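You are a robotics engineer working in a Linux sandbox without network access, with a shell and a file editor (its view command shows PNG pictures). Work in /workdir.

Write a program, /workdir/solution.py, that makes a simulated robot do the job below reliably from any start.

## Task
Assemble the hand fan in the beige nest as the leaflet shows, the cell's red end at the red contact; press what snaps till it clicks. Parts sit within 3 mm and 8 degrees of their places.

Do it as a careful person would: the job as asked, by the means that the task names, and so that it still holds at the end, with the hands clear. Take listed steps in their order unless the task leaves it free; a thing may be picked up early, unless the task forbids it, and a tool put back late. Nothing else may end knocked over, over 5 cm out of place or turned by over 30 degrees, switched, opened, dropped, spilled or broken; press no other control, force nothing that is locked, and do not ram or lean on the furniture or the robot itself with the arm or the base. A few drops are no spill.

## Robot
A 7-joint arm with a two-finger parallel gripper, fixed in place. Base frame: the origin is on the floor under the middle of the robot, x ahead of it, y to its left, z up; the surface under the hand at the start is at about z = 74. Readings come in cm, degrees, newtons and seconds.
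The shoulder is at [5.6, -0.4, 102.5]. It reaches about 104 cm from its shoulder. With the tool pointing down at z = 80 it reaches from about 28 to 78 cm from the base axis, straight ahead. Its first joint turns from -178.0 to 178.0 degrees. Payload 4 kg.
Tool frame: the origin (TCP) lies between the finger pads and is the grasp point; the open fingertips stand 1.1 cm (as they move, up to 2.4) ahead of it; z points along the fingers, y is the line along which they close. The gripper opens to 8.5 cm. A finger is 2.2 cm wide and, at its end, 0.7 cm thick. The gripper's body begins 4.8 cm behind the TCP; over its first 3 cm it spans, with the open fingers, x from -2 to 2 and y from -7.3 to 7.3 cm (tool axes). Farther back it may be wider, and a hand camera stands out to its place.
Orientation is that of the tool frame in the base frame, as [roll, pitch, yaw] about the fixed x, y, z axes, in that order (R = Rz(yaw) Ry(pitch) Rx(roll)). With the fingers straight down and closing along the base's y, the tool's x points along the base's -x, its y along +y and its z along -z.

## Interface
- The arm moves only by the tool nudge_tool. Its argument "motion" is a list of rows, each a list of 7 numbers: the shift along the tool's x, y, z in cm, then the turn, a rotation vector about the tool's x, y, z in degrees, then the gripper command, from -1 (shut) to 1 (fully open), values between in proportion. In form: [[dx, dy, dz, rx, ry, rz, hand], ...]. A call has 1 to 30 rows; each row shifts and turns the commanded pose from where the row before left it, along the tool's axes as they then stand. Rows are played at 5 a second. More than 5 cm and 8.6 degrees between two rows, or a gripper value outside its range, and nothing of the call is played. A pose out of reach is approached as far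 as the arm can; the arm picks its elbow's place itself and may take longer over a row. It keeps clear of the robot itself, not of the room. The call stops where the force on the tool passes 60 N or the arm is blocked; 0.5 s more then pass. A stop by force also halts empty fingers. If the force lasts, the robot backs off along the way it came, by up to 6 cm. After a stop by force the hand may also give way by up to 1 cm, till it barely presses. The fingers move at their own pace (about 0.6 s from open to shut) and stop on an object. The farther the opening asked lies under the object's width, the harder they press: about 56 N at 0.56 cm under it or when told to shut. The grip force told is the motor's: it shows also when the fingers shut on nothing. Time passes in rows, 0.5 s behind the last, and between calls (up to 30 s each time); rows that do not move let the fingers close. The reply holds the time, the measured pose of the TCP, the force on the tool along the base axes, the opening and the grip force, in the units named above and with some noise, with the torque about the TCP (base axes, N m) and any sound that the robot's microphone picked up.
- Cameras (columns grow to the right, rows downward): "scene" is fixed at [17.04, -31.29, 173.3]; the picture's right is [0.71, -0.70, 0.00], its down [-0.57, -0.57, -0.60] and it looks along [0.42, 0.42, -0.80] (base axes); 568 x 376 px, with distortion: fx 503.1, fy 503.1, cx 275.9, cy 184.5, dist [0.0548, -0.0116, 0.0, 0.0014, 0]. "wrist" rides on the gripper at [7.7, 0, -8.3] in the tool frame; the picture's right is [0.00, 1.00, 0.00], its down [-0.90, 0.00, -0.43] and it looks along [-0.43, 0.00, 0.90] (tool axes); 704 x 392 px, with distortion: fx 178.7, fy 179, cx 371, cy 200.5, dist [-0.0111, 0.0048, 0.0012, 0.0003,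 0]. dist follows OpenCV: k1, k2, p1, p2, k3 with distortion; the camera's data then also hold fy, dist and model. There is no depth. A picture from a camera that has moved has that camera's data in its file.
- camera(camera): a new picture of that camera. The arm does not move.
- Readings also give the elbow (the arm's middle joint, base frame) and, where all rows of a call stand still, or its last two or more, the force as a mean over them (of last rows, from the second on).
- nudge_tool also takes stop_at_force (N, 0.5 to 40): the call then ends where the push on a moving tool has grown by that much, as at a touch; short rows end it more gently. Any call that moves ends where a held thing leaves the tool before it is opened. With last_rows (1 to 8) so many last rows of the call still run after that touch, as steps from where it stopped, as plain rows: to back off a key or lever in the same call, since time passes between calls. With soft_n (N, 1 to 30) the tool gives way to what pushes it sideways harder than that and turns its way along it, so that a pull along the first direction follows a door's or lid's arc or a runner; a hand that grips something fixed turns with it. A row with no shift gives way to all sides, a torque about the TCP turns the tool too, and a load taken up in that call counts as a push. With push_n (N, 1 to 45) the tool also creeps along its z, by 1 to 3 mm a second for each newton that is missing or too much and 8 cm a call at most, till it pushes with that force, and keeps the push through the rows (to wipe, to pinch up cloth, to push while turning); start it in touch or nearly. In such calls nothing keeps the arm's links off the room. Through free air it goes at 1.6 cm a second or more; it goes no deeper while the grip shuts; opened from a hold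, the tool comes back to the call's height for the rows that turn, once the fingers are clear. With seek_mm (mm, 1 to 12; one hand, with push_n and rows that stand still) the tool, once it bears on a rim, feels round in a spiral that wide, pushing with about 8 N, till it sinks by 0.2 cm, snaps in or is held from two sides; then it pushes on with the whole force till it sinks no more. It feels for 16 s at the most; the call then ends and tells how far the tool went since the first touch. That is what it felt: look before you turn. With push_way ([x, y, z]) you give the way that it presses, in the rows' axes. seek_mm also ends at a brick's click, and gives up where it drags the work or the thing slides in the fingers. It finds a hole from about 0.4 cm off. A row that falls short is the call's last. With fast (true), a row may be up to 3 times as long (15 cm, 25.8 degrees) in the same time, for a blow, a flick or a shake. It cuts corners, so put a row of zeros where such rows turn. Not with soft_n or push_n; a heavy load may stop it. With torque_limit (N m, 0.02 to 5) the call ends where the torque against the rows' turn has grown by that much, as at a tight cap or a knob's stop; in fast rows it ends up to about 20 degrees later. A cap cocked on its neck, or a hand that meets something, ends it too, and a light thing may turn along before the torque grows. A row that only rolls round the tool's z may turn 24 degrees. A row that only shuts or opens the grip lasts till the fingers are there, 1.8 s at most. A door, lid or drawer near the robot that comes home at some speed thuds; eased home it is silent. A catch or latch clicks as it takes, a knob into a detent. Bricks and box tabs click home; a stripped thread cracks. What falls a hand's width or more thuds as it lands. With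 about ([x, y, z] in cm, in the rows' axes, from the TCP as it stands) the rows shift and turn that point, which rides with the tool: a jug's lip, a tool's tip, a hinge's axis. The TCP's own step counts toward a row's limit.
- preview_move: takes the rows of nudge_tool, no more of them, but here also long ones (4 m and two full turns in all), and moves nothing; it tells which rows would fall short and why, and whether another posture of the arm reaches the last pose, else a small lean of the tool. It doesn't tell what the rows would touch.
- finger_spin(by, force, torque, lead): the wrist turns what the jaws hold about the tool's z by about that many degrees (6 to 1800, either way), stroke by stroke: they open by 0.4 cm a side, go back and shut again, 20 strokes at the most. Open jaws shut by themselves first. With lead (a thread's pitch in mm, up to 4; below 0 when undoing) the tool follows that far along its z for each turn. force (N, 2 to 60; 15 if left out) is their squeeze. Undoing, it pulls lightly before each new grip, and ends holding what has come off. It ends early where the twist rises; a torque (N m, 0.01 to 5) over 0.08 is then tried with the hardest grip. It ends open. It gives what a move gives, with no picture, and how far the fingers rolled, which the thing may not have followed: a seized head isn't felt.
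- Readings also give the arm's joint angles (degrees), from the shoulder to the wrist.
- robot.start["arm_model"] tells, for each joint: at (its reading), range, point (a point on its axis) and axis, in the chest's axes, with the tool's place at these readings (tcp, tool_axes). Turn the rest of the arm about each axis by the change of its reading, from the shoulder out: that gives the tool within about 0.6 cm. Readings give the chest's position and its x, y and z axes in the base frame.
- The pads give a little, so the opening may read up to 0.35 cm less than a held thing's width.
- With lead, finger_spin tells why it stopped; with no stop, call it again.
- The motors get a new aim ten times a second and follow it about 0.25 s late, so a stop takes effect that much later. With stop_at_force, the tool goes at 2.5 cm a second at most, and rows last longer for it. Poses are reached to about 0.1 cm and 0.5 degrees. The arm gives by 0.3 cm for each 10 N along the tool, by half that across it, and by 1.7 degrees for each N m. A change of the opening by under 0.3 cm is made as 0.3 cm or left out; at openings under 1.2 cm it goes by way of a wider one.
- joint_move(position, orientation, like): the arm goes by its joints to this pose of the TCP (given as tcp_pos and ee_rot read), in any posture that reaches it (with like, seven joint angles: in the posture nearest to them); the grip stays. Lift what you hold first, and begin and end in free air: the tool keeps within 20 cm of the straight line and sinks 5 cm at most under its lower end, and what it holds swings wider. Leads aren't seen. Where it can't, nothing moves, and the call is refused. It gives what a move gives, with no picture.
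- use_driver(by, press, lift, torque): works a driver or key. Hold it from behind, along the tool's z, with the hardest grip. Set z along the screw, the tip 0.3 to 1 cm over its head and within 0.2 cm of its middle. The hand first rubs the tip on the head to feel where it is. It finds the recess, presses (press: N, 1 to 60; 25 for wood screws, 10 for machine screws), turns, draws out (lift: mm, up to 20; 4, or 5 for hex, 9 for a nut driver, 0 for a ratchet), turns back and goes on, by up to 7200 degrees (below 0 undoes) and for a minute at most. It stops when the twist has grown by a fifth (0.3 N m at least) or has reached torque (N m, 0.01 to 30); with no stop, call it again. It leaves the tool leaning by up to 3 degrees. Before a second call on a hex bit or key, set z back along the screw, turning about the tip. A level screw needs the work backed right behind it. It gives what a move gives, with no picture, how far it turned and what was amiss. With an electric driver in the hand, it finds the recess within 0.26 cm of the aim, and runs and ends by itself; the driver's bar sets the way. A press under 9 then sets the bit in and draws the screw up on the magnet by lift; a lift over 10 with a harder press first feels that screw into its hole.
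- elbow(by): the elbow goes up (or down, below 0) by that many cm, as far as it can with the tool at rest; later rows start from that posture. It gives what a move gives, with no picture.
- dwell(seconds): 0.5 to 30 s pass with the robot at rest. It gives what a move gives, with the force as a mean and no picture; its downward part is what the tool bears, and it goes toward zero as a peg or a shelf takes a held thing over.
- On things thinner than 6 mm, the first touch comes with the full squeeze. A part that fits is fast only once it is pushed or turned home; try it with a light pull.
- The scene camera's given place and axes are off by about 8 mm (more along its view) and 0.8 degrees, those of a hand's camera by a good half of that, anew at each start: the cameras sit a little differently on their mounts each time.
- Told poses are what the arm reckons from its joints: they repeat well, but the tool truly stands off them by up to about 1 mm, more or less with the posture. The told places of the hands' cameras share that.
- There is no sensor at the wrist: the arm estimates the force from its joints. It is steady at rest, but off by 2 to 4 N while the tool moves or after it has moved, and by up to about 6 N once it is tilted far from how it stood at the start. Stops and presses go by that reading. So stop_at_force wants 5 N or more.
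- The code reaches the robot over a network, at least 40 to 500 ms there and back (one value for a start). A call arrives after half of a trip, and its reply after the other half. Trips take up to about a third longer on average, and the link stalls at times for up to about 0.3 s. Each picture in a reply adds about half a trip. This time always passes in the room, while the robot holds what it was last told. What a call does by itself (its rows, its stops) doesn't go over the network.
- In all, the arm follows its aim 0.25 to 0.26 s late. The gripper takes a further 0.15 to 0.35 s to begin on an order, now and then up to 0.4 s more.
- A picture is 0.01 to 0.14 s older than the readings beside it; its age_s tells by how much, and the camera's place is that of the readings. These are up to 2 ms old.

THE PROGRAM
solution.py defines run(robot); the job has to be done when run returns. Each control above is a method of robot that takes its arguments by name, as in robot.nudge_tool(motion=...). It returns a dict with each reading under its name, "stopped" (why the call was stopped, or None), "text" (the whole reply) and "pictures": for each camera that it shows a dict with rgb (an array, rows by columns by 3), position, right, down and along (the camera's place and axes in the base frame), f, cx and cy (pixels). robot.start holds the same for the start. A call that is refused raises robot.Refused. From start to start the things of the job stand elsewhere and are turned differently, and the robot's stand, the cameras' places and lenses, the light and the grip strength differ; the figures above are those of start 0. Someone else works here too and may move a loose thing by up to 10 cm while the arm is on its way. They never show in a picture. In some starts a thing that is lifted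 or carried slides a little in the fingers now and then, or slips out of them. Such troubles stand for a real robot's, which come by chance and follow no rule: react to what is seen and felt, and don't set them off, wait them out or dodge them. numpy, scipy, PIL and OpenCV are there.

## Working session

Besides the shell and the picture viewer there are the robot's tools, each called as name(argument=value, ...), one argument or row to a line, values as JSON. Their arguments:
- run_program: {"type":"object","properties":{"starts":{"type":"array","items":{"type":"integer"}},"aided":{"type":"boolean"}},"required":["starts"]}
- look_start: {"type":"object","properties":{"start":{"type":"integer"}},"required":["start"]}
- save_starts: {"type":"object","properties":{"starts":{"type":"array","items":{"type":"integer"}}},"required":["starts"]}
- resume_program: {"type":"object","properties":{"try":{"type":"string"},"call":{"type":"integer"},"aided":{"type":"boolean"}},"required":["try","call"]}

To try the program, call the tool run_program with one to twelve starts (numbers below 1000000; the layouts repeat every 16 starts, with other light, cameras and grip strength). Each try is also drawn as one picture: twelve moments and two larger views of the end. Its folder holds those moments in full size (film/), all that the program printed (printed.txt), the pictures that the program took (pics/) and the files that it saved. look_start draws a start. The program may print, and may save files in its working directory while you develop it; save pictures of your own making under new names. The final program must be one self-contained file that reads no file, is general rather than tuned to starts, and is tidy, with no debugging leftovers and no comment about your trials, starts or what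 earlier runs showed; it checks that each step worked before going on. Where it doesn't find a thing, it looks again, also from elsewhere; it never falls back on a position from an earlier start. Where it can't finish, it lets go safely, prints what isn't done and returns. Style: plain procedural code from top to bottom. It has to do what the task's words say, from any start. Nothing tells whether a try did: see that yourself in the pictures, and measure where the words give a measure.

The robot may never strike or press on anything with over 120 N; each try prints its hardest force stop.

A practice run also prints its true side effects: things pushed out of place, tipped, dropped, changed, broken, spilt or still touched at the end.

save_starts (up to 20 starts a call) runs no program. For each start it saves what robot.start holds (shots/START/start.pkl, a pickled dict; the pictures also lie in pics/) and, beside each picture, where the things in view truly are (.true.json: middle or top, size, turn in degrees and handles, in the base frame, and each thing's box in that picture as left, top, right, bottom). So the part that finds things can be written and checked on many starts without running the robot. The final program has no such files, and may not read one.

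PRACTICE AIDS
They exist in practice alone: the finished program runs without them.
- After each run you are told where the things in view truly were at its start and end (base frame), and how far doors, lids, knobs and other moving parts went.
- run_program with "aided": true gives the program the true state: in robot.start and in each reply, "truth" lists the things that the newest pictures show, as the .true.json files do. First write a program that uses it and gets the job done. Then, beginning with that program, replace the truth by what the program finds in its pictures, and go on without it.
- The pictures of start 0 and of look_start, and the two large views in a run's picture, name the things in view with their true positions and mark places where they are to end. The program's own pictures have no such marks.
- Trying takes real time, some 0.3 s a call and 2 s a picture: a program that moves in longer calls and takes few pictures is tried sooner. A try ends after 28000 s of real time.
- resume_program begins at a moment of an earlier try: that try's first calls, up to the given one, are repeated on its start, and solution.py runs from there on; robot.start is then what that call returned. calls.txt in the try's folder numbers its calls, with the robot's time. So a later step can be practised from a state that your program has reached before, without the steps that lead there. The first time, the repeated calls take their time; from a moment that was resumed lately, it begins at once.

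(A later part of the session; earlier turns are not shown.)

run_program(
  starts=[135,136,137,138,139,140,141,142,143,144,145,146],
  aided=false,
)

```text
start 135: the program ran to its end; ended at 836 s after 466 calls; force stops 0; side effects: none; picture: runs/044_start135/film.png
truly, at the start (base frame, cm): fan housing middle [39.7, 8.2, 75.5], turned -140.0 degrees; circuit board middle [76.6, -49.1, 74.9], turned -116.0 degrees; red contact middle [64.5, -11.1, 74.9], turned -99.0 degrees; black contact middle [71.2, -34.7, 74.9], turned 89.0 degrees; battery cell middle [67.1, -22.2, 74.9], turned 43.0 degrees; charging port middle [48.3, -32.0, 75.0], turned 138.0 degrees; fan motor middle [70.2, 2.1, 75.2], turned -103.0 degrees; small rotor middle [67.6, 15.8, 74.8], turned -117.0 degrees; front grille middle [59.3, 31.2, 75.0], turned -104.0 degrees; centre cap middle [70.1, -4.6, 74.6], turned 108.0 degrees; long cover middle [64.3, -35.9, 74.8], turned -107.0 degrees; speed knob middle [39.3, -11.2, 74.7], turned -130.0 degrees; power key middle [40.6, -23.1, 74.6], turned 99.0 degrees
truly, at the end (base frame, cm): fan housing middle [53.9, -9.2, 76.7], turned -90.0 degrees; small rotor middle [53.9, -2.1, 77.8], turned -40.0 degrees; front grille middle [53.9, -2.2, 78.9], turned -45.0 degrees; centre cap middle [53.9, -2.2, 79.6], turned -157.0 degrees; long cover middle [53.9, -14.2, 77.1], turned -90.0 degrees; speed knob middle [53.9, -8.5, 77.9], turned 74.0 degrees; power key middle [53.9, -10.2, 77.7], turned 84.0 degrees; leaflet middle [86.7, -9.0, 87.3], turned -90.0 degrees
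The fan is assembled.

start 136: the program ran to its end; ended at 902 s after 468 calls; force stops 0; side effects: none; picture: runs/044_start136/film.png
truly, at the start (base frame, cm): fan housing middle [61.2, 39.6, 75.5], turned 97.0 degrees; circuit board middle [40.6, -7.0, 74.9], turned 176.0 degrees; red contact middle [75.5, -1.1, 74.9], turned -176.0 degrees; black contact middle [77.0, -5.9, 74.9], turned -80.0 degrees; battery cell middle [71.5, -24.9, 74.9], turned 103.0 degrees; charging port middle [70.4, -16.0, 75.0], turned -53.0 degrees; fan motor middle [48.4, 0.1, 75.2], turned -71.0 degrees; small rotor middle [87.2, 33.5, 74.8], turned 42.0 degrees; front grille middle [76.1, 51.0, 75.0], turned 162.0 degrees; centre cap middle [53.9, -7.9, 74.6], turned 72.0 degrees; long cover middle [50.9, -23.9, 74.8], turned -142.0 degrees; speed knob middle [66.1, -21.7, 74.7], turned -143.0 degrees; power key middle [81.7, -28.6, 74.6], turned 109.0 degrees
truly, at the end (base frame, cm): fan housing middle [63.7, 5.9, 76.7], turned -90.0 degrees; small rotor middle [63.6, 12.9, 77.8], turned 110.0 degrees; front grille middle [63.7, 12.9, 78.9], turned -144.0 degrees; centre cap middle [63.7, 12.9, 79.6], turned 167.0 degrees; long cover middle [63.8, 0.9, 77.1], turned -90.0 degrees; speed knob middle [63.7, 6.6, 77.9], turned 167.0 degrees; power key middle [63.7, 4.9, 77.7], turned 153.0 degrees; leaflet middle [95.9, -1.7, 87.3], turned -94.0 degrees
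The fan is assembled.

start 137: the program ran to its end; ended at 754 s after 417 calls; force stops 0; side effects: none; picture: runs/044_start137/film.png
truly, at the start (base frame, cm): fan housing middle [39.8, 13.8, 75.5], turned -79.0 degrees; circuit board middle [79.6, -20.9, 74.9], turned 74.0 degrees; red contact middle [62.6, 7.6, 74.9], turned -115.0 degrees; black contact middle [61.1, -7.3, 74.9], turned 14.0 degrees; battery cell middle [43.8, -3.5, 74.9], turned -136.0 degrees; charging port middle [55.8, -25.0, 75.0], turned -77.0 degrees; fan motor middle [55.1, 49.1, 75.2], turned -1.0 degrees; small rotor middle [56.7, 37.7, 74.8], turned -57.0 degrees; front grille middle [85.4, 45.7, 75.0], turned -56.0 degrees; centre cap middle [43.8, 40.9, 74.6], turned -9.0 degrees; long cover middle [39.2, -18.0, 74.8], turned -160.0 degrees; speed knob middle [61.4, -23.0, 74.7], turned -147.0 degrees; power key middle [48.2, -9.3, 74.6], turned -168.0 degrees; leaflet middle [84.2, 4.4, 87.3], turned -85.0 degrees
truly, at the end (base frame, cm): fan housing middle [53.7, 10.9, 76.7], turned -90.0 degrees; small rotor middle [53.8, 18.0, 77.8], turned -4.0 degrees; front grille middle [53.7, 17.9, 78.9], turned 5.0 degrees; centre cap middle [53.7, 17.9, 79.6], turned 34.0 degrees; long cover middle [53.7, 5.9, 77.1], turned -90.0 degrees; speed knob middle [53.7, 11.6, 77.9], turned 164.0 degrees; power key middle [53.7, 9.9, 77.7], turned 80.0 degrees; leaflet middle [84.2, 4.4, 87.3], turned -85.0 degrees
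The fan is assembled.

start 138: the program ran to its end; ended at 896 s after 439 calls; force stops 0; side effects: none; picture: runs/044_start138/film.png
truly, at the start (base frame, cm): fan housing middle [43.4, 28.6, 75.5], turned 84.0 degrees; circuit board middle [70.1, -34.7, 74.9], turned 172.0 degrees; red contact middle [71.8, -12.2, 74.9], turned -45.0 degrees; black contact middle [62.7, -11.5, 74.9], turned -148.0 degrees; battery cell middle [59.2, -41.9, 74.9], turned 95.0 degrees; charging port middle [40.4, -20.5, 75.0], turned 41.0 degrees; fan motor middle [63.3, -30.6, 75.2], turned 73.0 degrees; small rotor middle [56.0, 13.4, 74.8], turned -80.0 degrees; front grille middle [87.7, 15.6, 75.0], turned -82.0 degrees; centre cap middle [71.0, 16.4, 74.6], turned -31.0 degrees; long cover middle [43.1, -38.1, 74.8], turned -67.0 degrees; speed knob middle [68.5, -28.2, 74.7], turned -115.0 degrees; power key middle [67.6, -3.1, 74.6], turned 12.0 degrees
truly, at the end (base frame, cm): fan housing middle [53.8, -9.1, 76.7], turned -90.0 degrees; small rotor middle [53.8, -1.9, 77.8], turned -5.0 degrees; front grille middle [53.8, -2.1, 78.9], turned 13.0 degrees; centre cap middle [53.8, -2.1, 79.6], turned 44.0 degrees; long cover middle [53.8, -14.1, 77.1], turned -90.0 degrees; speed knob middle [53.8, -8.3, 77.9], turned 169.0 degrees; power key middle [53.8, -10.0, 77.7], turned 12.0 degrees; leaflet middle [85.2, -13.3, 87.3], turned -93.0 degrees
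The fan is assembled.

start 139: the program ran to its end; ended at 708 s after 405 calls; force stops 0; side effects: none; picture: runs/044_start139/film.png
truly, at the start (base frame, cm): fan housing middle [55.6, 47.5, 75.5], turned 76.0 degrees; circuit board middle [70.0, -11.5, 74.9], turned -177.0 degrees; red contact middle [73.7, 10.2, 74.9], turned -7.0 degrees; black contact middle [69.2, 3.5, 74.9], turned -32.0 degrees; battery cell middle [45.9, 3.5, 74.9], turned -78.0 degrees; charging port middle [53.0, -9.4, 75.0], turned 77.0 degrees; fan motor middle [66.7, 52.1, 75.2], turned -11.0 degrees; small rotor middle [70.4, 39.8, 74.8], turned -76.0 degrees; front grille middle [80.2, 58.8, 75.0], turned 28.0 degrees; centre cap middle [43.8, 18.0, 74.6], turned 143.0 degrees; long cover middle [56.5, -2.5, 74.8], turned 6.0 degrees; speed knob middle [78.6, 1.3, 74.7], turned -65.0 degrees; power key middle [73.5, -5.1, 74.6], turned -48.0 degrees
truly, at the end (base frame, cm): fan housing middle [58.8, 15.8, 76.7], turned -90.0 degrees; small rotor middle [58.9, 22.9, 77.8], turned -17.0 degrees; front grille middle [58.9, 22.8, 78.9], turned 79.0 degrees; centre cap middle [58.9, 22.8, 79.6], turned -152.0 degrees; long cover middle [58.8, 10.8, 77.1], turned -90.0 degrees; speed knob middle [58.8, 16.5, 77.9], turned 165.0 degrees; power key middle [58.8, 14.8, 77.7], turned 168.0 degrees; leaflet middle [91.5, 23.0, 87.3], turned -90.0 degrees
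The fan is assembled.

start 140: the program ran to its end; ended at 8120 s after 3837 calls; force stops 0; side effects: hf knob on the floor; picture: runs/044_start140/film.png
truly, at the start (base frame, cm): fan housing middle [39.6, 32.4, 75.5], turned 35.0 degrees; circuit board middle [61.9, -6.2, 74.9], turned -178.0 degrees; red contact middle [66.6, -2.2, 74.9], turned -48.0 degrees; black contact middle [70.4, -1.7, 74.9], turned -121.0 degrees; battery cell middle [64.5, -14.4, 74.9], turned 91.0 degrees; charging port middle [80.0, -27.8, 75.0], turned -74.0 degrees; fan motor middle [64.0, 3.8, 75.2], turned -31.0 degrees; small rotor middle [64.3, 30.7, 74.8], turned -76.0 degrees; front grille middle [66.5, 47.2, 75.0], turned -121.0 degrees; centre cap middle [71.2, 14.6, 74.6], turned 11.0 degrees; long cover middle [40.9, -10.2, 74.8], turned 139.0 degrees; speed knob middle [50.7, -7.9, 74.7], turned -22.0 degrees; power key middle [61.9, 13.4, 74.6], turned 131.0 degrees
truly, at the end (base frame, cm): fan housing middle [53.9, 10.9, 76.7], turned -90.0 degrees; circuit board middle [53.8, 10.8, 76.8], turned -90.0 degrees; charging port middle [53.8, 0.0, 76.5], turned 90.0 degrees; small rotor middle [53.8, 18.1, 77.8], turned 25.0 degrees; front grille middle [66.5, 47.2, 75.0], turned -121.0 degrees; centre cap middle [71.2, 14.6, 74.6], turned 11.0 degrees; long cover middle [53.9, 5.9, 77.1], turned -90.0 degrees; power key middle [53.8, 10.0, 77.7], turned -154.0 degrees; leaflet middle [86.7, 11.0, 87.3], turned -90.0 degrees
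Not fitted: knob, grille, cap

start 141: the program ran to its end; ended at 677 s after 417 calls; force stops 0; side effects: none; picture: runs/044_start141/film.png
truly, at the start (base frame, cm): fan housing middle [42.9, 27.8, 75.5], turned -72.0 degrees; circuit board middle [62.5, -51.6, 74.9], turned 157.0 degrees; red contact middle [77.1, -9.9, 74.9], turned -28.0 degrees; black contact middle [69.0, -14.7, 74.9], turned 103.0 degrees; battery cell middle [65.0, -28.9, 74.9], turned 120.0 degrees; charging port middle [74.1, -26.7, 75.0], turned -84.0 degrees; fan motor middle [67.1, -10.2, 75.2], turned 29.0 degrees; small rotor middle [64.9, 15.8, 74.8], turned 143.0 degrees; front grille middle [72.5, 41.3, 75.0], turned -142.0 degrees; centre cap middle [73.6, -20.6, 74.6], turned -57.0 degrees; long cover middle [47.1, -20.9, 74.8], turned -88.0 degrees; speed knob middle [45.4, -10.3, 74.7], turned 90.0 degrees; power key middle [57.7, -43.9, 74.6], turned 42.0 degrees
truly, at the end (base frame, cm): fan housing middle [58.8, -4.1, 76.7], turned -90.0 degrees; small rotor middle [58.9, 2.8, 77.8], turned -142.0 degrees; front grille middle [58.8, 2.9, 78.9], turned -83.0 degrees; centre cap middle [58.8, 2.9, 79.6], turned 50.0 degrees; long cover middle [58.8, -9.2, 77.1], turned -90.0 degrees; speed knob middle [58.9, -3.4, 77.9], turned 91.0 degrees; power key middle [58.9, -5.1, 77.7], turned 170.0 degrees; leaflet middle [91.7, -5.4, 87.3], turned -90.0 degrees
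The fan is assembled.

start 142: the program ran to its end; ended at 643 s after 379 calls; force stops 0; side effects: none; picture: runs/044_start142/film.png
truly, at the start (base frame, cm): fan housing middle [42.2, 42.1, 75.5], turned 143.0 degrees; circuit board middle [73.7, -2.9, 74.9], turned -170.0 degrees; red contact middle [71.0, 4.0, 74.9], turned 40.0 degrees; black contact middle [74.6, 8.2, 74.9], turned 101.0 degrees; battery cell middle [64.5, -10.2, 74.9], turned -79.0 degrees; charging port middle [44.3, -21.4, 75.0], turned 97.0 degrees; fan motor middle [42.8, 26.8, 75.2], turned 11.0 degrees; small rotor middle [62.5, 36.3, 74.8], turned -179.0 degrees; front grille middle [80.2, 43.7, 75.0], turned -52.0 degrees; centre cap middle [71.1, 14.7, 74.6], turned -174.0 degrees; long cover middle [47.1, 1.2, 74.8], turned -85.0 degrees; speed knob middle [68.9, -16.1, 74.7], turned 98.0 degrees; power key middle [57.7, -27.1, 74.6], turned -165.0 degrees
truly, at the end (base frame, cm): fan housing middle [58.8, 10.9, 76.7], turned -90.0 degrees; small rotor middle [58.9, 17.8, 77.8], turned -122.0 degrees; front grille middle [58.8, 17.9, 78.9], turned 8.0 degrees; centre cap middle [58.8, 17.9, 79.6], turned -97.0 degrees; long cover middle [58.8, 5.8, 77.1], turned -90.0 degrees; speed knob middle [58.8, 11.5, 77.9], turned 168.0 degrees; power key middle [58.8, 9.8, 77.7], turned 157.0 degrees; leaflet middle [91.7, 11.0, 87.3], turned -90.0 degrees
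The fan is assembled.

start 143: the program ran to its end; ended at 1159 s after 615 calls; force stops 0; side effects: none; picture: runs/044_start143/film.png
truly, at the start (base frame, cm): fan housing middle [40.5, 30.9, 75.5], turned -126.0 degrees; circuit board middle [65.8, 9.6, 74.9], turned 102.0 degrees; red contact middle [61.9, -5.6, 74.9], turned -144.0 degrees; black contact middle [61.4, -18.1, 74.9], turned -94.0 degrees; battery cell middle [40.9, -15.7, 74.9], turned 132.0 degrees; charging port middle [63.9, 2.1, 75.0], turned 165.0 degrees; fan motor middle [78.3, 43.5, 75.2], turned -93.0 degrees; small rotor middle [68.2, 18.8, 74.8], turned 25.0 degrees; front grille middle [68.8, 35.4, 75.0], turned -83.0 degrees; centre cap middle [43.4, -3.2, 74.6], turned -61.0 degrees; long cover middle [63.0, -44.7, 74.8], turned 6.0 degrees; speed knob middle [55.8, -29.5, 74.7], turned 45.0 degrees; power key middle [55.8, -23.9, 74.6], turned -139.0 degrees
truly, at the end (base frame, cm): fan housing middle [53.7, 0.8, 76.7], turned -90.0 degrees; small rotor middle [53.6, 7.8, 77.8], turned 99.0 degrees; front grille middle [53.7, 7.8, 78.9], turned -22.0 degrees; centre cap middle [53.7, 7.8, 79.6], turned 34.0 degrees; long cover middle [53.7, -4.2, 77.1], turned -90.0 degrees; speed knob middle [53.7, 1.5, 77.9], turned 135.0 degrees; power key middle [53.7, -0.2, 77.7], turned 24.0 degrees; leaflet middle [86.7, 1.0, 87.3], turned -90.0 degrees
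The fan is assembled.

start 144: the program ran to its end; ended at 805 s after 460 calls; force stops 0; side effects: none; picture: runs/044_start144/film.png
truly, at the start (base frame, cm): fan housing middle [54.1, 38.3, 75.5], turned 161.0 degrees; circuit board middle [40.1, -7.4, 74.9], turned 159.0 degrees; red contact middle [78.0, 2.2, 74.9], turned -122.0 degrees; black contact middle [72.0, -5.1, 74.9], turned 113.0 degrees; battery cell middle [67.1, -16.3, 74.9], turned -55.0 degrees; charging port middle [73.1, 15.2, 75.0], turned 93.0 degrees; fan motor middle [69.7, -0.1, 75.2], turned 57.0 degrees; small rotor middle [74.6, 23.3, 74.8], turned -70.0 degrees; front grille middle [76.0, 58.2, 75.0], turned -169.0 degrees; centre cap middle [47.1, 14.0, 74.6], turned 163.0 degrees; long cover middle [78.7, -21.4, 74.8], turned -37.0 degrees; speed knob middle [77.9, 6.6, 74.7], turned 117.0 degrees; power key middle [55.5, 1.0, 74.6], turned -135.0 degrees
truly, at the end (base frame, cm): fan housing middle [58.8, 15.9, 76.7], turned -90.0 degrees; small rotor middle [58.9, 23.0, 77.8], turned -28.0 degrees; front grille middle [58.8, 22.9, 78.9], turned -118.0 degrees; centre cap middle [58.8, 22.9, 79.6], turned -126.0 degrees; long cover middle [58.8, 10.9, 77.1], turned -90.0 degrees; speed knob middle [58.8, 16.6, 77.9], turned 167.0 degrees; power key middle [58.8, 14.9, 77.7], turned 99.0 degrees; leaflet middle [91.7, 16.0, 87.3], turned -90.0 degrees
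The fan is assembled.

start 145: the program ran to its end; ended at 928 s after 475 calls; force stops 0; side effects: none; picture: runs/044_start145/film.png
truly, at the start (base frame, cm): fan housing middle [39.1, 23.3, 75.5], turned 139.0 degrees; circuit board middle [74.0, -29.1, 74.9], turned 167.0 degrees; red contact middle [72.0, -8.4, 74.9], turned 37.0 degrees; black contact middle [68.5, -22.5, 74.9], turned 112.0 degrees; battery cell middle [69.7, -37.1, 74.9], turned 90.0 degrees; charging port middle [58.6, -40.0, 75.0], turned 50.0 degrees; fan motor middle [69.6, 24.7, 75.2], turned 29.0 degrees; small rotor middle [64.9, 13.2, 74.8], turned 162.0 degrees; front grille middle [81.4, 31.6, 75.0], turned -56.0 degrees; centre cap middle [64.0, -28.8, 74.6], turned -139.0 degrees; long cover middle [43.3, -30.9, 74.8], turned 114.0 degrees; speed knob middle [49.6, -48.4, 74.7], turned 92.0 degrees; power key middle [55.2, -22.6, 74.6], turned -118.0 degrees
truly, at the end (base frame, cm): fan housing middle [53.8, -4.2, 76.7], turned -90.0 degrees; small rotor middle [53.9, 2.8, 77.8], turned -120.0 degrees; front grille middle [53.8, 2.8, 78.9], turned 12.0 degrees; centre cap middle [53.8, 2.8, 79.6], turned -21.0 degrees; long cover middle [53.9, -9.2, 77.1], turned -90.0 degrees; speed knob middle [53.8, -3.5, 77.9], turned 167.0 degrees; power key middle [53.9, -5.2, 77.7], turned 69.0 degrees; leaflet middle [86.5, -2.7, 87.3], turned -90.0 degrees
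The fan is assembled.

start 146: the program ran to its end; ended at 831 s after 476 calls; force stops 0; side effects: none; picture: runs/044_start146/film.png
truly, at the start (base frame, cm): fan housing middle [48.5, 37.8, 75.5], turned -129.0 degrees; circuit board middle [66.4, -41.6, 74.9], turned -132.0 degrees; red contact middle [71.1, 2.4, 74.9], turned -5.0 degrees; black contact middle [56.9, -14.6, 74.9], turned -35.0 degrees; battery cell middle [64.8, -15.2, 74.9], turned 119.0 degrees; charging port middle [62.2, -35.1, 75.0], turned 147.0 degrees; fan motor middle [66.5, 5.8, 75.2], turned -58.0 degrees; small rotor middle [69.4, 21.7, 74.8], turned -102.0 degrees; front grille middle [82.0, 37.2, 75.0], turned -52.0 degrees; centre cap middle [56.5, 21.2, 74.6], turned 45.0 degrees; long cover middle [47.8, -29.2, 74.8], turned -80.0 degrees; speed knob middle [71.6, -1.8, 74.7], turned -159.0 degrees; power key middle [58.6, -45.7, 74.6], turned -75.0 degrees
truly, at the end (base frame, cm): fan housing middle [53.7, 0.9, 76.7], turned -90.0 degrees; small rotor middle [53.8, 8.0, 77.8], turned -31.0 degrees; front grille middle [53.7, 7.9, 78.9], turned 13.0 degrees; centre cap middle [53.7, 7.9, 79.6], turned 112.0 degrees; long cover middle [53.7, -4.2, 77.1], turned -90.0 degrees; speed knob middle [53.7, 1.6, 77.9], turned 166.0 degrees; power key middle [53.7, -0.1, 77.7], turned 171.0 degrees; leaflet middle [87.1, 0.5, 87.3], turned -90.0 degrees
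The fan is assembled.
```

View /workdir/runs/044_start140/film.png

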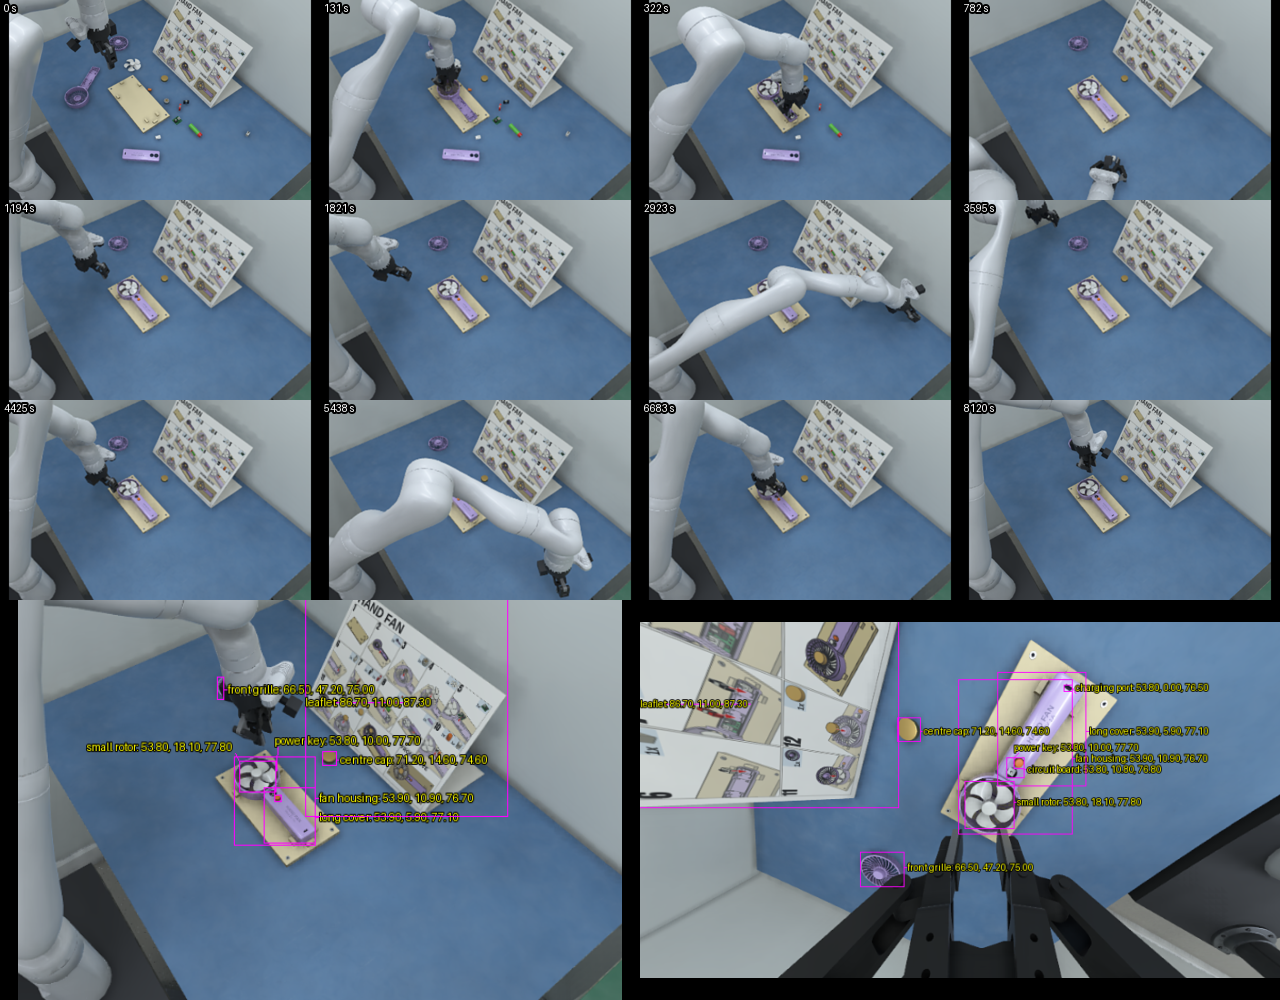

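View /workdir/runs/044_start146/film.png

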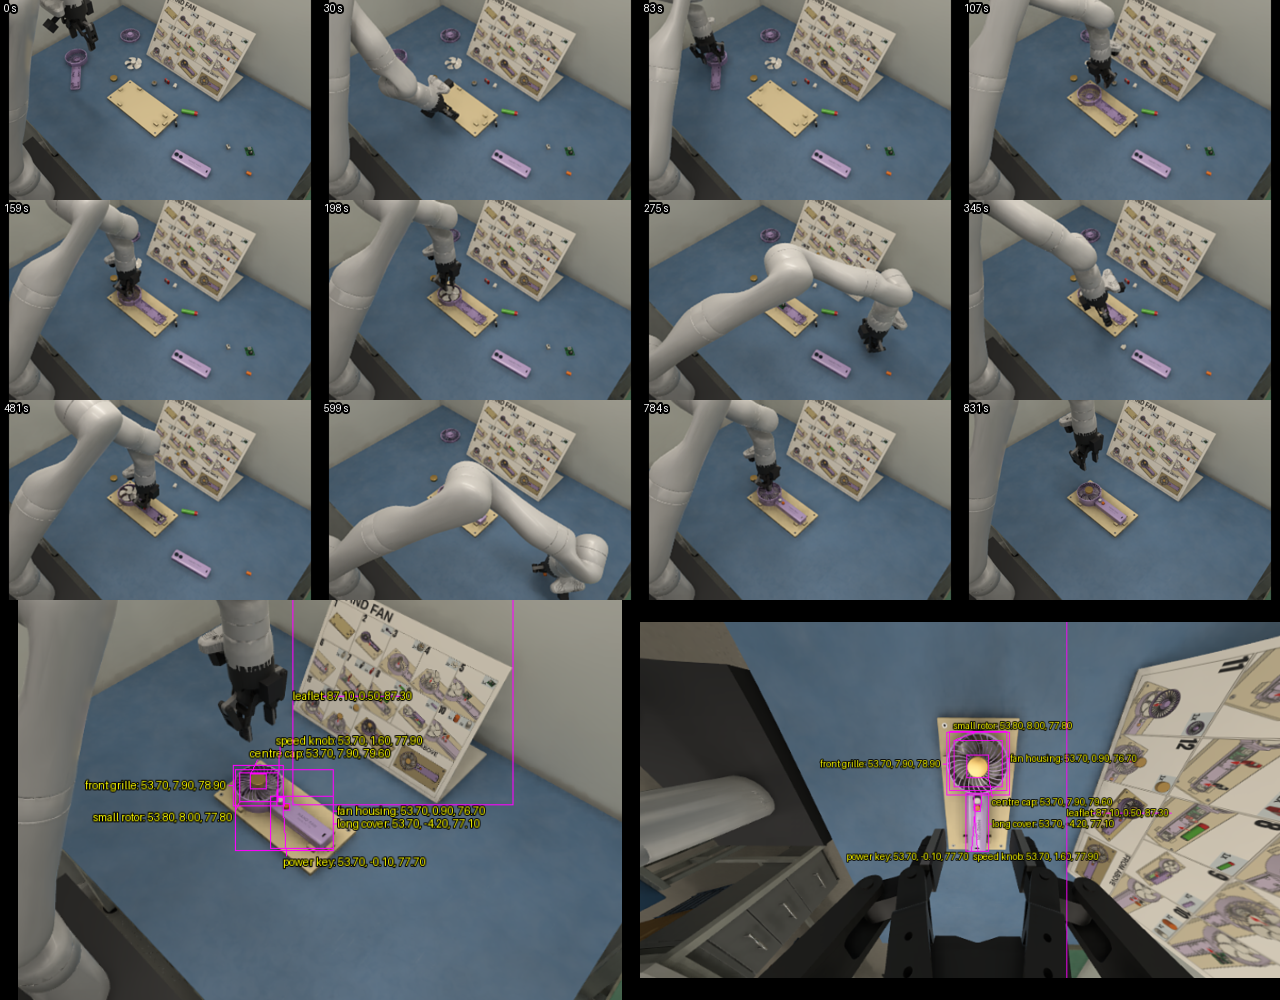

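```bash
cd /workdir; ls runs/044_start140 | head; ls runs/044_start140/pics | wc -l; cat runs/044_start140/printed.txt; wc -l runs/044_start140/calls.txt; sed -n 1,5p runs/044_start140/calls.txt | cut -c1-300; wc -l src/*
```

```text
calls.txt
film
film.png
pics
printed.txt
solution.py
3582
Not fitted: knob, grille, cap
3837 runs/044_start140/calls.txt
1 4.8 s nudge_tool
2 5.8 s elbow
3 6.1 s camera
4 8.2 s nudge_tool
5 8.4 s camera
  190 src/a_geom.py
  191 src/b_parts.py
  102 src/c_vision.py
  127 src/d_arm.py
  197 src/e_find.py
  176 src/ee_fallen.py
  268 src/f_plan.py
  104 src/g_work.py
  334 src/h_handle.py
  192 src/i_fit.py
 1881 total
```

```bash
cd /workdir && cat src/i_fit.py src/h_handle.py
```

```text
# ---------------------------------------------------------------- fitting

AIMS = [(0, 0), (0, -0.08), (0, 0.08), (0, 0), (0.09, 0), (-0.09, 0)]  # where to aim, in turn, if a part does not go in


def assembly():
    return joined([(PARTS[name]["shape"], place) for name, place in now["fitted"].items()])


def seat_pose(name):
    """The tool's pose in which the held part is in its seat, with the camera towards the ring where there is a choice."""
    part, held = PARTS[name], now["held"]["pose"]
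    seat = now["housing"] @ part["seat"]
    off = heading((seat @ inverse(held))[:3, 0]) - heading(seat[:3, 0]) - 180
    turn = min(range(0, 360, part["period"] if part["period"] >= 180 else 1), key=lambda turn: abs(wrap(off + turn)))
    return seat @ flat(0, 0, 0, turn) @ inverse(held)


def measure(name):
    """Tells whether a picture shows the held part still in its place in the fingers; it refines that place."""
    picture = snap()
    expected = picture["tool"] @ now["held"]["pose"]
    place, share = fit(PARTS[name]["shape"], expected, [picture], slack_for(name, UPRIGHT, 0.15, 2), others=[(assembly()["solids"], now["housing"])])
    log("  held", share, (inverse(picture["tool"]) @ place)[:2, 3] - now["held"]["pose"][:2, 3], turn_of(place @ inverse(expected))[2], "err", (inverse(now["housing"] @ PARTS[name]["seat"]) @ place)[:3, 3].round(2), truth(name, 1))
    shift = place[:3, 3] - expected[:3, 3]
    if share < 0.3 or norm(shift) > 0.22:
        return False
    now["held"]["pose"] = inverse(picture["tool"]) @ pose(shift / 2) @ expected
    return True


def push(force):
    """Bear down with a force. The arm gives outwards under load, so the push leans a little towards its base."""
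    way = unit(-UP - 0.25 * direction(bearing(now["tool"][:3, 3]))) @ now["tool"][:3, :3]
    return play([], rest=6, push_n=force, push_way=list(map(float, way)))


def insert(name):
    """Lower the held part into its seat and let go; if it does not go in, lay it down to be looked at afresh."""
    part = PARTS[name]
    x, y, _ = apply(inverse(now["housing"] @ part["seat"]), (now["tool"] @ now["held"]["pose"])[:3, 3])
    if now["fitted"] and abs(x) > 1.5 * abs(y):
        travel(pose(np.sign(y) * 9 * now["housing"][:3, 1]) @ raised(seat_pose(name), part["drop"] + 0.6))
    for _ in range(3 if now["held"] else 0):
        if not travel(raised(seat_pose(name), part["drop"] + 0.6)) or not now["held"] or not measure(name):
            break
        seat = pose(now["housing"][:3, :2] @ AIMS[now["attempts"] % len(AIMS)]) @ seat_pose(name)
        now["attempts"] += 1
        move(raised(seat, part["drop"] + 0.2))
        if now["held"]:
            play(route([raised(seat, part["hold off"] or -0.4)], 0.25), stop_at_force=6)
            state("touch")
        limit = seat[2, 3] + part["hold off"] + 0.12 * part["snaps"] + 0.15
        if now["held"] and now["tool"][2, 3] > limit:
            push(10)
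            state("!! nudged")
        if not now["held"]:
            break
        if now["tool"][2, 3] < limit:
            turn = heading((inverse(now["housing"]) @ now["tool"] @ now["held"]["pose"])[:3, 0])
            let_go(0.45)
            remember(name, now["housing"] @ part["seat"] @ flat(0, 0, 0, turn), None)
            return
        move(raised(seat, part["drop"] + 0.6))
    if now["held"]:
        lay(name, UPRIGHT)
        forget(name)


def seated(name, place):
    """Whether a part at this pose is in its seat, or just short of it. A round one looks much alike either way up."""
    period, off = PARTS[name]["period"], inverse(now["housing"] @ PARTS[name]["seat"]) @ place
    shift = middle_of(name, off) - middle_of(name, UPRIGHT)
    straight = period < 180 or abs(wrap(heading(off[:3, 0]), period)) < 8
    return straight and (off[2, 2] if period else abs(off[2, 2])) > 0.98 and norm(shift[:2]) < 0.3 and abs(shift[2]) < 0.45


def press(name):
    """Press a part home with the fingertips, till it clicks if it snaps; tells whether it is home.

    The height at which a part clicks is the gauge for the next ones."""
    part = PARTS[name]
    x, height, opening = part["press"]
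    point = apply(now["housing"] @ part["seat"], (x, 0, height + tip_length(opening) + now["gauge"]))
    home = hand(point, heading(-now["housing"][:3, 0]))
    if not travel(raised(home, 3)):
        return False
    set_opening(opening)
    move(raised(home, 1.2))
    for force in (6, 8):
        if now["tool"][2, 3] > point[2] + 0.45:
            play(route([raised(home, -0.4)], 0.25), stop_at_force=force)
    first = now["tool"][2, 3] - point[2]
    if first < 0.45:
        for force in (10, 18, 26, 34, 40, 45):
            push(force)
            if now["clicked"] or not part["snaps"]:
                break
        else:
            play(route([raised(now["tool"], -0.3)], 0.1), rest=4)
    proud = now["tool"][2, 3] - point[2]
    log("pressed", first, proud, force, now["reply"]["contact_force"], now["clicked"], now["gauge"])
    retreat(3.5)
    if now["clicked"] and abs(proud) < 0.4:
        now["gauge"] += 0.7 * proud
        return True
    return -0.25 < proud < (0.05 if part["snaps"] else 0.22)


def centred(housing, picture, parts):
    """The housing's pose, set sideways by the change of tint along its outline; both sides count alike."""
    start = now["nest"] @ HOUSING_IN_NEST
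    start = start @ pose(((inverse(start) @ housing)[0, 3], 0, 0))
    head, top = 3.82 if "grille" in parts else 2.63, 2.64 if "cover" in parts else 1.02
    outlines = [loop(circle(5), head, 0.3), line((6, -2, top), (18.3, -2, top)) + line((18.3, 2, top), (6, 2, top))]
    tints = {**picture, "image": 900 * picture["image"] / (picture["image"].sum(axis=2, keepdims=True) + 30)}
    samples = [visible_edges(model(outline), start, picture) for outline in outlines]
    edges = [find_edges(tints, pixels, normals, 3.5) for _, pixels, normals in samples]

    def misses(values):
        rows = [values / (0.3, 1.5, 2, 2)]
        for swell, (points, pixels, normals), (offsets, strengths) in zip(values[2:], samples, edges):
            moved = project(picture, apply(start @ flat(0, values[0], 0, values[1]), points))
            rows.append(np.clip(strengths / 15, 0, 1) ** 2 * (np.sum((moved - pixels) * normals, axis=1) + swell - offsets))
        return np.concatenate(rows)

    y, yaw = least_squares(misses, np.zeros(4), loss="soft_l1", f_scale=0.3).x[:2]
    return start @ flat(0, y, 0, yaw)


def inspect(name, expected):
    """Look at a part in its seat; gives its place in the housing, if it is there and the housing still lies in the nest."""
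    shape, now["opening"] = PARTS[name]["shape"], 5
    travel(camera_over(middle_of(name, expected), yaw_and_lean(now["tool"])[0], 0, 17, 0.1))
    picture = snap()
    place, share = fit(shape, expected, [picture], slack_for(name, UPRIGHT, 0.2, 3), others=[(assembly()["solids"], now["housing"])])
    housing = place
    if now["fitted"]:
        housing = fit(assembly(), now["housing"], [picture], (0.1, 0.1, 0, 0, 0, 0.5), (3, 2, 1.5, 1.2), [(shape["solids"], place)])[0]
    if norm((inverse(now["nest"] @ HOUSING_IN_NEST) @ housing)[:3, 3]) < 0.4:
        housing = centred(housing, picture, [*now["fitted"], name])
    off = inverse(now["nest"] @ HOUSING_IN_NEST) @ housing
    log("SEATED", name, share, 0, ((inverse(housing) @ place)[:3, 3] - PARTS[name]["seat"][:3, 3])[:2], wrap(heading((inverse(housing) @ place)[:3, 0]), 180), "housing", off[:2, 3], heading(off[:3, 0]), truth(name, 1))
    if share < 0.35 or norm(off[:3, 3]) > 0.3:
        return None
    now["housing"] = housing
    if not now["fitted"]:
        place = housing
    return inverse(housing) @ place if seated(name, place) else None


def install(name):
    """Fetch a part, fit it, press it home and check it; tells whether that is done."""
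    part, presses = PARTS[name], 0
    now.update(missed=[], attempts=0, carried=False)
    for _ in range(24):
        if name not in now["things"] and not look_for(name):
            return False
        place = now["things"][name]["place"]
        if presses < 2 and seated(name, place):
            presses += 1
            forget(name)
            seat = part["seat"] @ flat(0, 0, 0, heading((inverse(now["housing"]) @ place)[:3, 0]))
            if part["press"] and not press(name):
                continue
            place = inspect(name, now["housing"] @ seat)
            if place is None and presses == 2 and now["clicked"]:
                place = seat
            if place is not None:
                now["loose"].remove(name)
                now["fitted"][name] = place
                now["built"] += [bulk(body, now["housing"] @ place) for body in (HOUSING_BODIES if name == "housing" else [part["shape"]])]
                return True
        elif fetch(name):
            presses = 0
            insert(name)
    return False


def run(robot):
    wake(robot)
    try:
        if survey():
            for name in PARTS:
                if not install(name):
                    break
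    except robot.Refused as refusal:
        print("The robot refused a move:", refusal)
    if now["held"]:
        lay(now["held"]["name"], now["held"]["rest"])
    retreat(10)
    print("Not fitted: " + ", ".join(now["loose"]) if now["loose"] else "The fan is assembled.")
# ---------------------------------------------------------------- taking and laying down

def slack_for(name, rest, shift, turn):
    return shift, shift, 0, 0, 0, turn if PARTS[name]["period"] or rest is None or not standing(rest) else 0


def remember(name, place, rest, exact=False):
    """Put a part on the map; it has no rest if it lies askew."""
    now["things"][name] = {"place": place, "rest": rest, "quality": 0.6, "fresh": False, "exact": exact,
                           "bulk": bulk(PARTS[name]["shape"], place), "middle": middle_of(name, place)}


def forget(name):
    if name in now["things"]:
        now["last seen"][name] = now["things"].pop(name)["middle"]


def free(tool, opening, name=None, room=0.5):
    return reachable(tool) and reachable(raised(tool, 6)) and clearance(tool, opening, obstacles(but=name)) > room


def retreat(height=3.0):
    for _ in range(3):
        if move(raised(now["tool"], height)):
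            return


def picture_of(point, far, leans=range(10, 61, 5), aside=0.15, across=0.0):
    """A picture of a place, from the first of these leans for which there is room; None if there is none."""
    now["opening"] = 8.5
    for view in (camera_over(point, bearing(point), lean, far + more, aside, across) for more in (0, 5) for lean in leans):
        if reachable(view) and clearance(view, 8.5, obstacles()) > 1:
            travel(view)
            return snap()
    return None


def views_round(point, far):
    """Pictures of a place from three sides."""
    pictures = [picture_of(point, far, across=0.45), picture_of(point, far, (35, 45, 55, -15, -8, 60), 0.25), picture_of(point, far, across=-0.45)]
    return [without_the_known(picture) for picture in pictures if picture]


def look_near(name, point):
    """Look for a part, however it may lie, round a point; gives the surest finding."""
    shape, findings, wide = PARTS[name]["shape"], [(0, None, None)], views_round(point, 23)
    for rough in search(name, wide, point, 15)[:4] if wide else []:
        if findings[-1][0] > 0.6 or rating(shape, rough, wide, surroundings()["solids"])[0] < 0.2:
            break
        close = views_round(middle_of(name, rough), 17 + size_of(shape) / 8)
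        findings += [settled(name, place, close) for place in search(name, close, middle_of(name, rough), 3)[:1]] if close else []
        log("look near", name, findings[-1][0], findings[-1][2] is None, describe(name, findings[-1][1]))
    return max(findings, key=lambda finding: finding[0])


def mapped(name, quality):
    return name in now["things"] and now["things"][name]["quality"] > quality


def scan(name):
    """Look over the table, and closely at whatever resembles a part, till it is on the map; gives the places looked at closely."""
    hints = []
    for station in sorted(STATIONS + MORE_STATIONS, key=lambda station: abs(station[0] - bearing(now["tool"][:3, 3]))):
        now["opening"] = 8.5
        travel(station_pose(*station))
        picture = snap()
        update(picture)
        for seen in sightings(PARTS[name], picture, picture["pose"][:2, 3], 40):
            point = middle_of(name, seen["place"])
            if not mapped(name, 0.55) and seen["quality"] > 0.25 and all(norm(point - hint) > 2 for hint in hints):
                hints.append(point)
                close = picture_of(point, 17 + size_of(PARTS[name]["shape"]) / 4)
                if close:
                    update(close, 20)
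        log("look for", name, now["things"].get(name, {}).get("quality"), len(hints))
        if mapped(name, 0.55):
            break
    return hints


def look_for(name):
    """Look for a part where it was last, then all over the table; tells whether it was found."""
    last = now["last seen"].get(name)
    best = (0, None, None) if last is None else look_near(name, np.r_[last[:2], TABLE + 1])
    sure = min(0.5 + 0.03 * len(now["missed"]), 0.6)
    points = [now["nest"][:3, 3] + (x, y, 1) for x, y in mesh((-14, 12), (0, -22, 22, -42, 42))]
    points.sort(key=lambda point: -norm(point - now["nest"][:3, 3]) if last is None else norm(point - last))
    if best[0] < sure:
        points[:0] = scan(name)[:4]
        if mapped(name, 0.4) and best[0] > 0.25 and norm(now["things"][name]["middle"] - middle_of(name, best[1])) < 3:
            sure = 0.25
        elif mapped(name, 0.55):
            return True
    seen = now["things"].pop(name, None)
    for point in points:
        if best[0] < sure:
            best = max(best, look_near(name, point), key=lambda finding: finding[0])
    if seen and seen["quality"] > best[0] < sure:
        now["things"][name] = seen
    elif best[0] > 0.25:
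        remember(name, *best[1:], exact=True)
    return name in now["things"]


def hover_pose(name, thing, grasp):
    """Above a grasp, and drawn back so that the camera looks straight down on a small part."""
    hover = raised(grasp["tool"], 6)
    offset = (thing["middle"] - (hover @ now["mount"])[:3, 3]) * (1, 1, 0)
    small = np.ptp(PARTS[name]["shape"]["edges"][:, 0]) < 7
    for share in ((1, 0.6, 0.3) if small else (0.3,)):
        tool = pose(share * offset) @ hover
        if reachable(tool) and clearance(tool, grasp["opening"], obstacles()) > 1:
            return tool
    return grasp["tool"] @ pose((-1, 0, -7))


def locate(name):
    """Hover over a part; if a fresh picture shows it where it was thought to be, gives the planned grasp."""
    thing = now["things"][name]
    grasp = plan_grasp(name, thing)
    if thing.pop("exact", False):
        return grasp
    if grasp:
        now["opening"] = grasp["opening"]
        travel(hover_pose(name, thing, grasp))
        update(snap(), 20)
    seen = now["things"].get(name)
    log("seen", name, seen and (seen["fresh"], round(seen["quality"], 2), seen["middle"], seen["middle"] - thing["middle"]), truth(name, 0))
    if not (grasp and seen and seen["fresh"]):
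        now["things"][name] = thing
        forget(name)
    elif norm(seen["middle"] - thing["middle"]) < 1.5:
        return plan_grasp(name, seen)
    return None


def comes_free(thing, before):
    """Lift a gripped part that lies at the housing a little; if the housing comes along, put both down again."""
    if min((distance(planes, thing["middle"]) for planes in now["built"]), default=9) > 2.5:
        return True
    start = now["tool"]
    move(raised(start, 1.2))
    shares = [fit(assembly(), now["housing"], [picture], (0.03, 0.03, 0, 0, 0, 0), (1.2,))[1] for picture in (before, snap())]
    log("!! comes free", *shares)
    if shares[1] < 0.7 * shares[0]:
        play(route([start], 0.3), stop_at_force=8)
    return shares[1] >= 0.7 * shares[0]


def take(name, grasp):
    """Close the fingers on a part and measure how it sits in them; tells whether they have it."""
    shape, thing = PARTS[name]["shape"], now["things"][name]
    now["opening"], now["clicked"] = grasp["opening"], False
    if travel(grasp["tool"] @ pose((0, 0, -3))):
        play(route([grasp["tool"]], 1), stop_at_force=8)
    miss = norm(now["tool"][:3, 3] - grasp["tool"][:3, 3])
    log("take", grasp.get("final"), grasp.get("room"), *yaw_and_lean(grasp["tool"]), "miss", miss)
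    if miss < 0.3:
        set_opening(max(0, grasp["width"] - 0.55))
        picture = snap()
        place, share = fit(shape, thing["place"], [picture], slack_for(name, thing["rest"], 0.15, 3))
        log("gripped", now["width"], now["reply"]["grip_force"], share, ((inverse(picture["tool"]) @ place)[:3, 3] - (inverse(picture["tool"]) @ thing["place"])[:3, 3])[:2], (inverse(picture["tool"]) @ place)[:3, 3], turn_of(inverse(thing["place"]) @ place).round(1))
        askew = thing["rest"] is None
        if -0.3 < now["width"] - grasp["width"] < max(0.17, 0.045 * grasp["width"]) and (comes_free(thing, picture) if askew else share > 0.25):
            now["missed"], now["carried"] = [], True
            now["held"] = {"name": name, "pose": inverse(picture["tool"]) @ (thing["place"] if askew else place),
                           "width": now["width"], "rest": grasp.get("rest", thing["rest"])}
            del now["things"][name]
            return True
        set_opening(grasp["opening"])
    now["missed"].append(grasp["tool"])
    if len(now["missed"]) % 2 == 0:
        forget(name)
    retreat()
    return False


def end_view(place, length, end):
    """The tool's pose from which the camera looks at one end of a lying rod."""
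    yaw = heading(end * place[:3, 2])
    tool = hand((0, 0, 0), yaw, -20 * direction(yaw)[:2])
    return pose(apply(place, (0, 0, length / 2)) + 2.6 * UP - 1.0 * direction(yaw) - apply(tool, (0, 0, 1.4))) @ tool


def righting_grasp(place, length, end=1):
    """The tool's pose that takes a lying part by its top, leaning so far that it can stand the part up."""
    yaw = heading(-end * place[:3, 2])
    tool = hand((0, 0, 0), yaw, 60 * direction(yaw)[:2])
    corner = apply(place, (0, 0, length / 2 + end * (length / 2 - 0.25)))
    corner[2] = TABLE + 0.15
    return pose(corner - apply(tool, (-1.1, 0, tip_length(1.3)))) @ tool


def can_right(name, place):
    length, width = PARTS[name]["shape"]["edges"][:, 2].max(), PARTS[name]["grips"][0][2]
    return all(free(righting_grasp(place, length, end), width + 1.2, name) and free(end_view(place, length, end), 4, name)
               for end in (1, -1))


def workable(name, place, rest):
    """Whether the next step is possible with a part that lies so."""
    if min(abs(rest[2, 2] - plain[2, 2]) for plain, _ in PARTS[name]["rests"]) > 0.1:
        rescue = plan_rescue(name, place)
        return bool(rescue) and rescue["left"] < 5
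    if not standing(rest):
        return can_right(name, place)
    grip = PARTS[name]["grips"][0]
    yaws = [bearing(place[:3, 3])] if PARTS[name]["period"] in (0, 72) else heading(place[:3, 0]) + np.array([0, 180])
    return any(free(grasp_pose(place, grip, yaw), grip[2] + 3, name) for yaw in yaws)


def clear_of_all(name, place, room):
    points = apply(place, PARTS[name]["shape"]["edges"][::3, :3])
    return min(distance(planes[:-1], points).min() for planes in obstacles(but=name)) > room


def free_spot(name, rest):
    """The nearest place on the table where the held part can be laid so and then worked with."""
    held, here = now["held"]["pose"], now["tool"][:3, 3]
    middle = middle_of(name, rest) * (1, 1, 0)
    spots = [np.r_[(SHOULDER + radius * direction(angle))[:2], TABLE] for radius in range(38, 64, 3) for angle in range(-56, 57, 4)]
    spots = [spot for spot in spots if 36 < spot[0] and distance(now["table"], spot) < -12]
    spots = [spot for spot in spots if min(distance(planes[:-1], spot) for planes in obstacles()) > 4]
    turns = [turn for turn in (0, 30, -30, 60, -60, 90, -90, 120, -120) if not wrist_flipped() or turn * now["reply"]["joint angles"][4] > 0]
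    for choosy in (True, False):
        for spot in sorted(spots, key=lambda spot: norm(spot - here)):
            ahead = bearing(spot) - yaw_and_lean(rest @ inverse(held))[0]
            for turn in turns:
                place = flat(*spot, ahead + turn) @ pose(-middle) @ rest
                if clear_of_all(name, place, 2.5) and free(place @ inverse(held), now["width"] + 1.2, room=0.5 * choosy):
                    if not choosy or workable(name, place, rest):
                        return place
    return flat(*spots[0], bearing(spots[0]) - yaw_and_lean(rest @ inverse(held))[0]) @ pose(-middle) @ rest


def let_go(gap):
    now["held"] = None
    set_opening(now["width"] + gap)
    retreat()


def lay(name, rest):
    """Put the held part down on a free spot, lying that way."""
    for _ in range(3):
        place = free_spot(name, rest)
        tool = place @ inverse(now["held"]["pose"])
        log("lay at", place[:3, 3], *yaw_and_lean(tool))
        arrived = travel(raised(tool, 3.5))
        if now["held"]:
            update(snap(), 12)
        if not now["held"] or (arrived and clear_of_all(name, place, 1.5)):
            break
    for force in (5, 7):
        if now["held"] and now["tool"][2, 3] > tool[2, 3] + 0.4:
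            play(route([raised(tool, -1)], 0.4), stop_at_force=force)
            log("laid", (now["tool"][:3, 3] - tool[:3, 3]).round(2))
    if now["held"]:
        let_go(1.2)
        remember(name, place, rest)


def bore_darkness(name, picture, place, end):
    """How much darker than all around it the darkest pit in a rod's end is."""
    face = place @ pose((0, 0, PARTS[name]["shape"]["edges"][:, 2].max() * (end > 0)))
    steps = np.linspace(-0.3, 0.3, 13)
    points = np.array(mesh(steps, steps))[:, None] + np.vstack([(0, 0), ring(0.33, 12)])
    light = sample(picture["image"][..., 0], project(picture, apply(face, points @ np.eye(3)[:2])), cv2.INTER_CUBIC) + 5
    return np.max(1 - light[:, 0] / np.percentile(light[:, 1:], 15, axis=1))


def stand_up(name):
    """Find the open end of a lying rod, take the rod by the other one and stand it on the table."""
    thing, shape = now["things"][name], PARTS[name]["shape"]
    length, width = shape["edges"][:, 2].max(), PARTS[name]["grips"][0][2]
    now["opening"], views = 4, {}
    for end in (1, -1):
        travel(end_view(thing["place"], length, end))
        views[end] = snap()
    place, share = fit(shape, thing["place"], list(views.values()), (0.2, 0.2, 0, 0, 0, 5))
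    darkness = {end: bore_darkness(name, views[end], place, end) for end in views}
    log("bore", share, darkness, place[:3, 3] - thing["place"][:3, 3], heading(place[:3, 2]))
    if darkness[1] > darkness[-1]:
        place = place @ pose((0, 0, length), (180, 0, 0))
    thing["place"] = place
    if share > 0.4 and take(name, {"tool": righting_grasp(place, length), "width": width, "opening": width + 1.2}):
        lay(name, UPRIGHT)


def drag(name):
    """Draw a part that the fingers cannot get round a little way into the open."""
    plan = plan_drag(name, now["things"][name]["place"])
    log("!! drag", plan and plan[1])
    if plan:
        tool, shift = plan
        travel(raised(tool, 4))
        set_opening(0)
        play(route([raised(tool, 1), raised(tool, -0.6)], 0.4), stop_at_force=5)
        play(route([pose(shift) @ now["tool"]], 0.3), push_n=5, soft_n=12)
        retreat(10)
    forget(name)
    update(snap(), 20)


def fetch(name):
    """One step towards holding a part upright, in the grip that it is fitted with; tells whether it is held so."""
    thing = now["things"][name]
    if thing["rest"] is None:
        grasp = plan_rescue(name, thing["place"])
        log("rescue", grasp and {k: round(float(grasp[k]), 2) for k in ("cost", "width", "opening", "left", "room")})
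        if not grasp or len(now["missed"]) % 4 == 3:
            now["missed"].append(thing["place"])
            drag(name)
        elif take(name, grasp):
            lay(name, grasp["rest"])
            if name in now["things"] and grasp["left"] < 5:
                remember(name, levelled(name, now["things"][name]["place"]), PARTS[name]["rests"][-1][0])
                return False
        forget(name)
        return False
    grasp = locate(name)
    if not grasp:
        return False
    thing = now["things"][name]
    if grasp["room"] < 0 or len(now["missed"]) % 6 > 3:
        thing["rest"] = None
    elif not standing(thing["rest"]) and can_right(name, thing["place"]):
        stand_up(name)
    elif take(name, grasp):
        if grasp["final"]:
            return True
        lay(name, thing["rest"])
    return False
```

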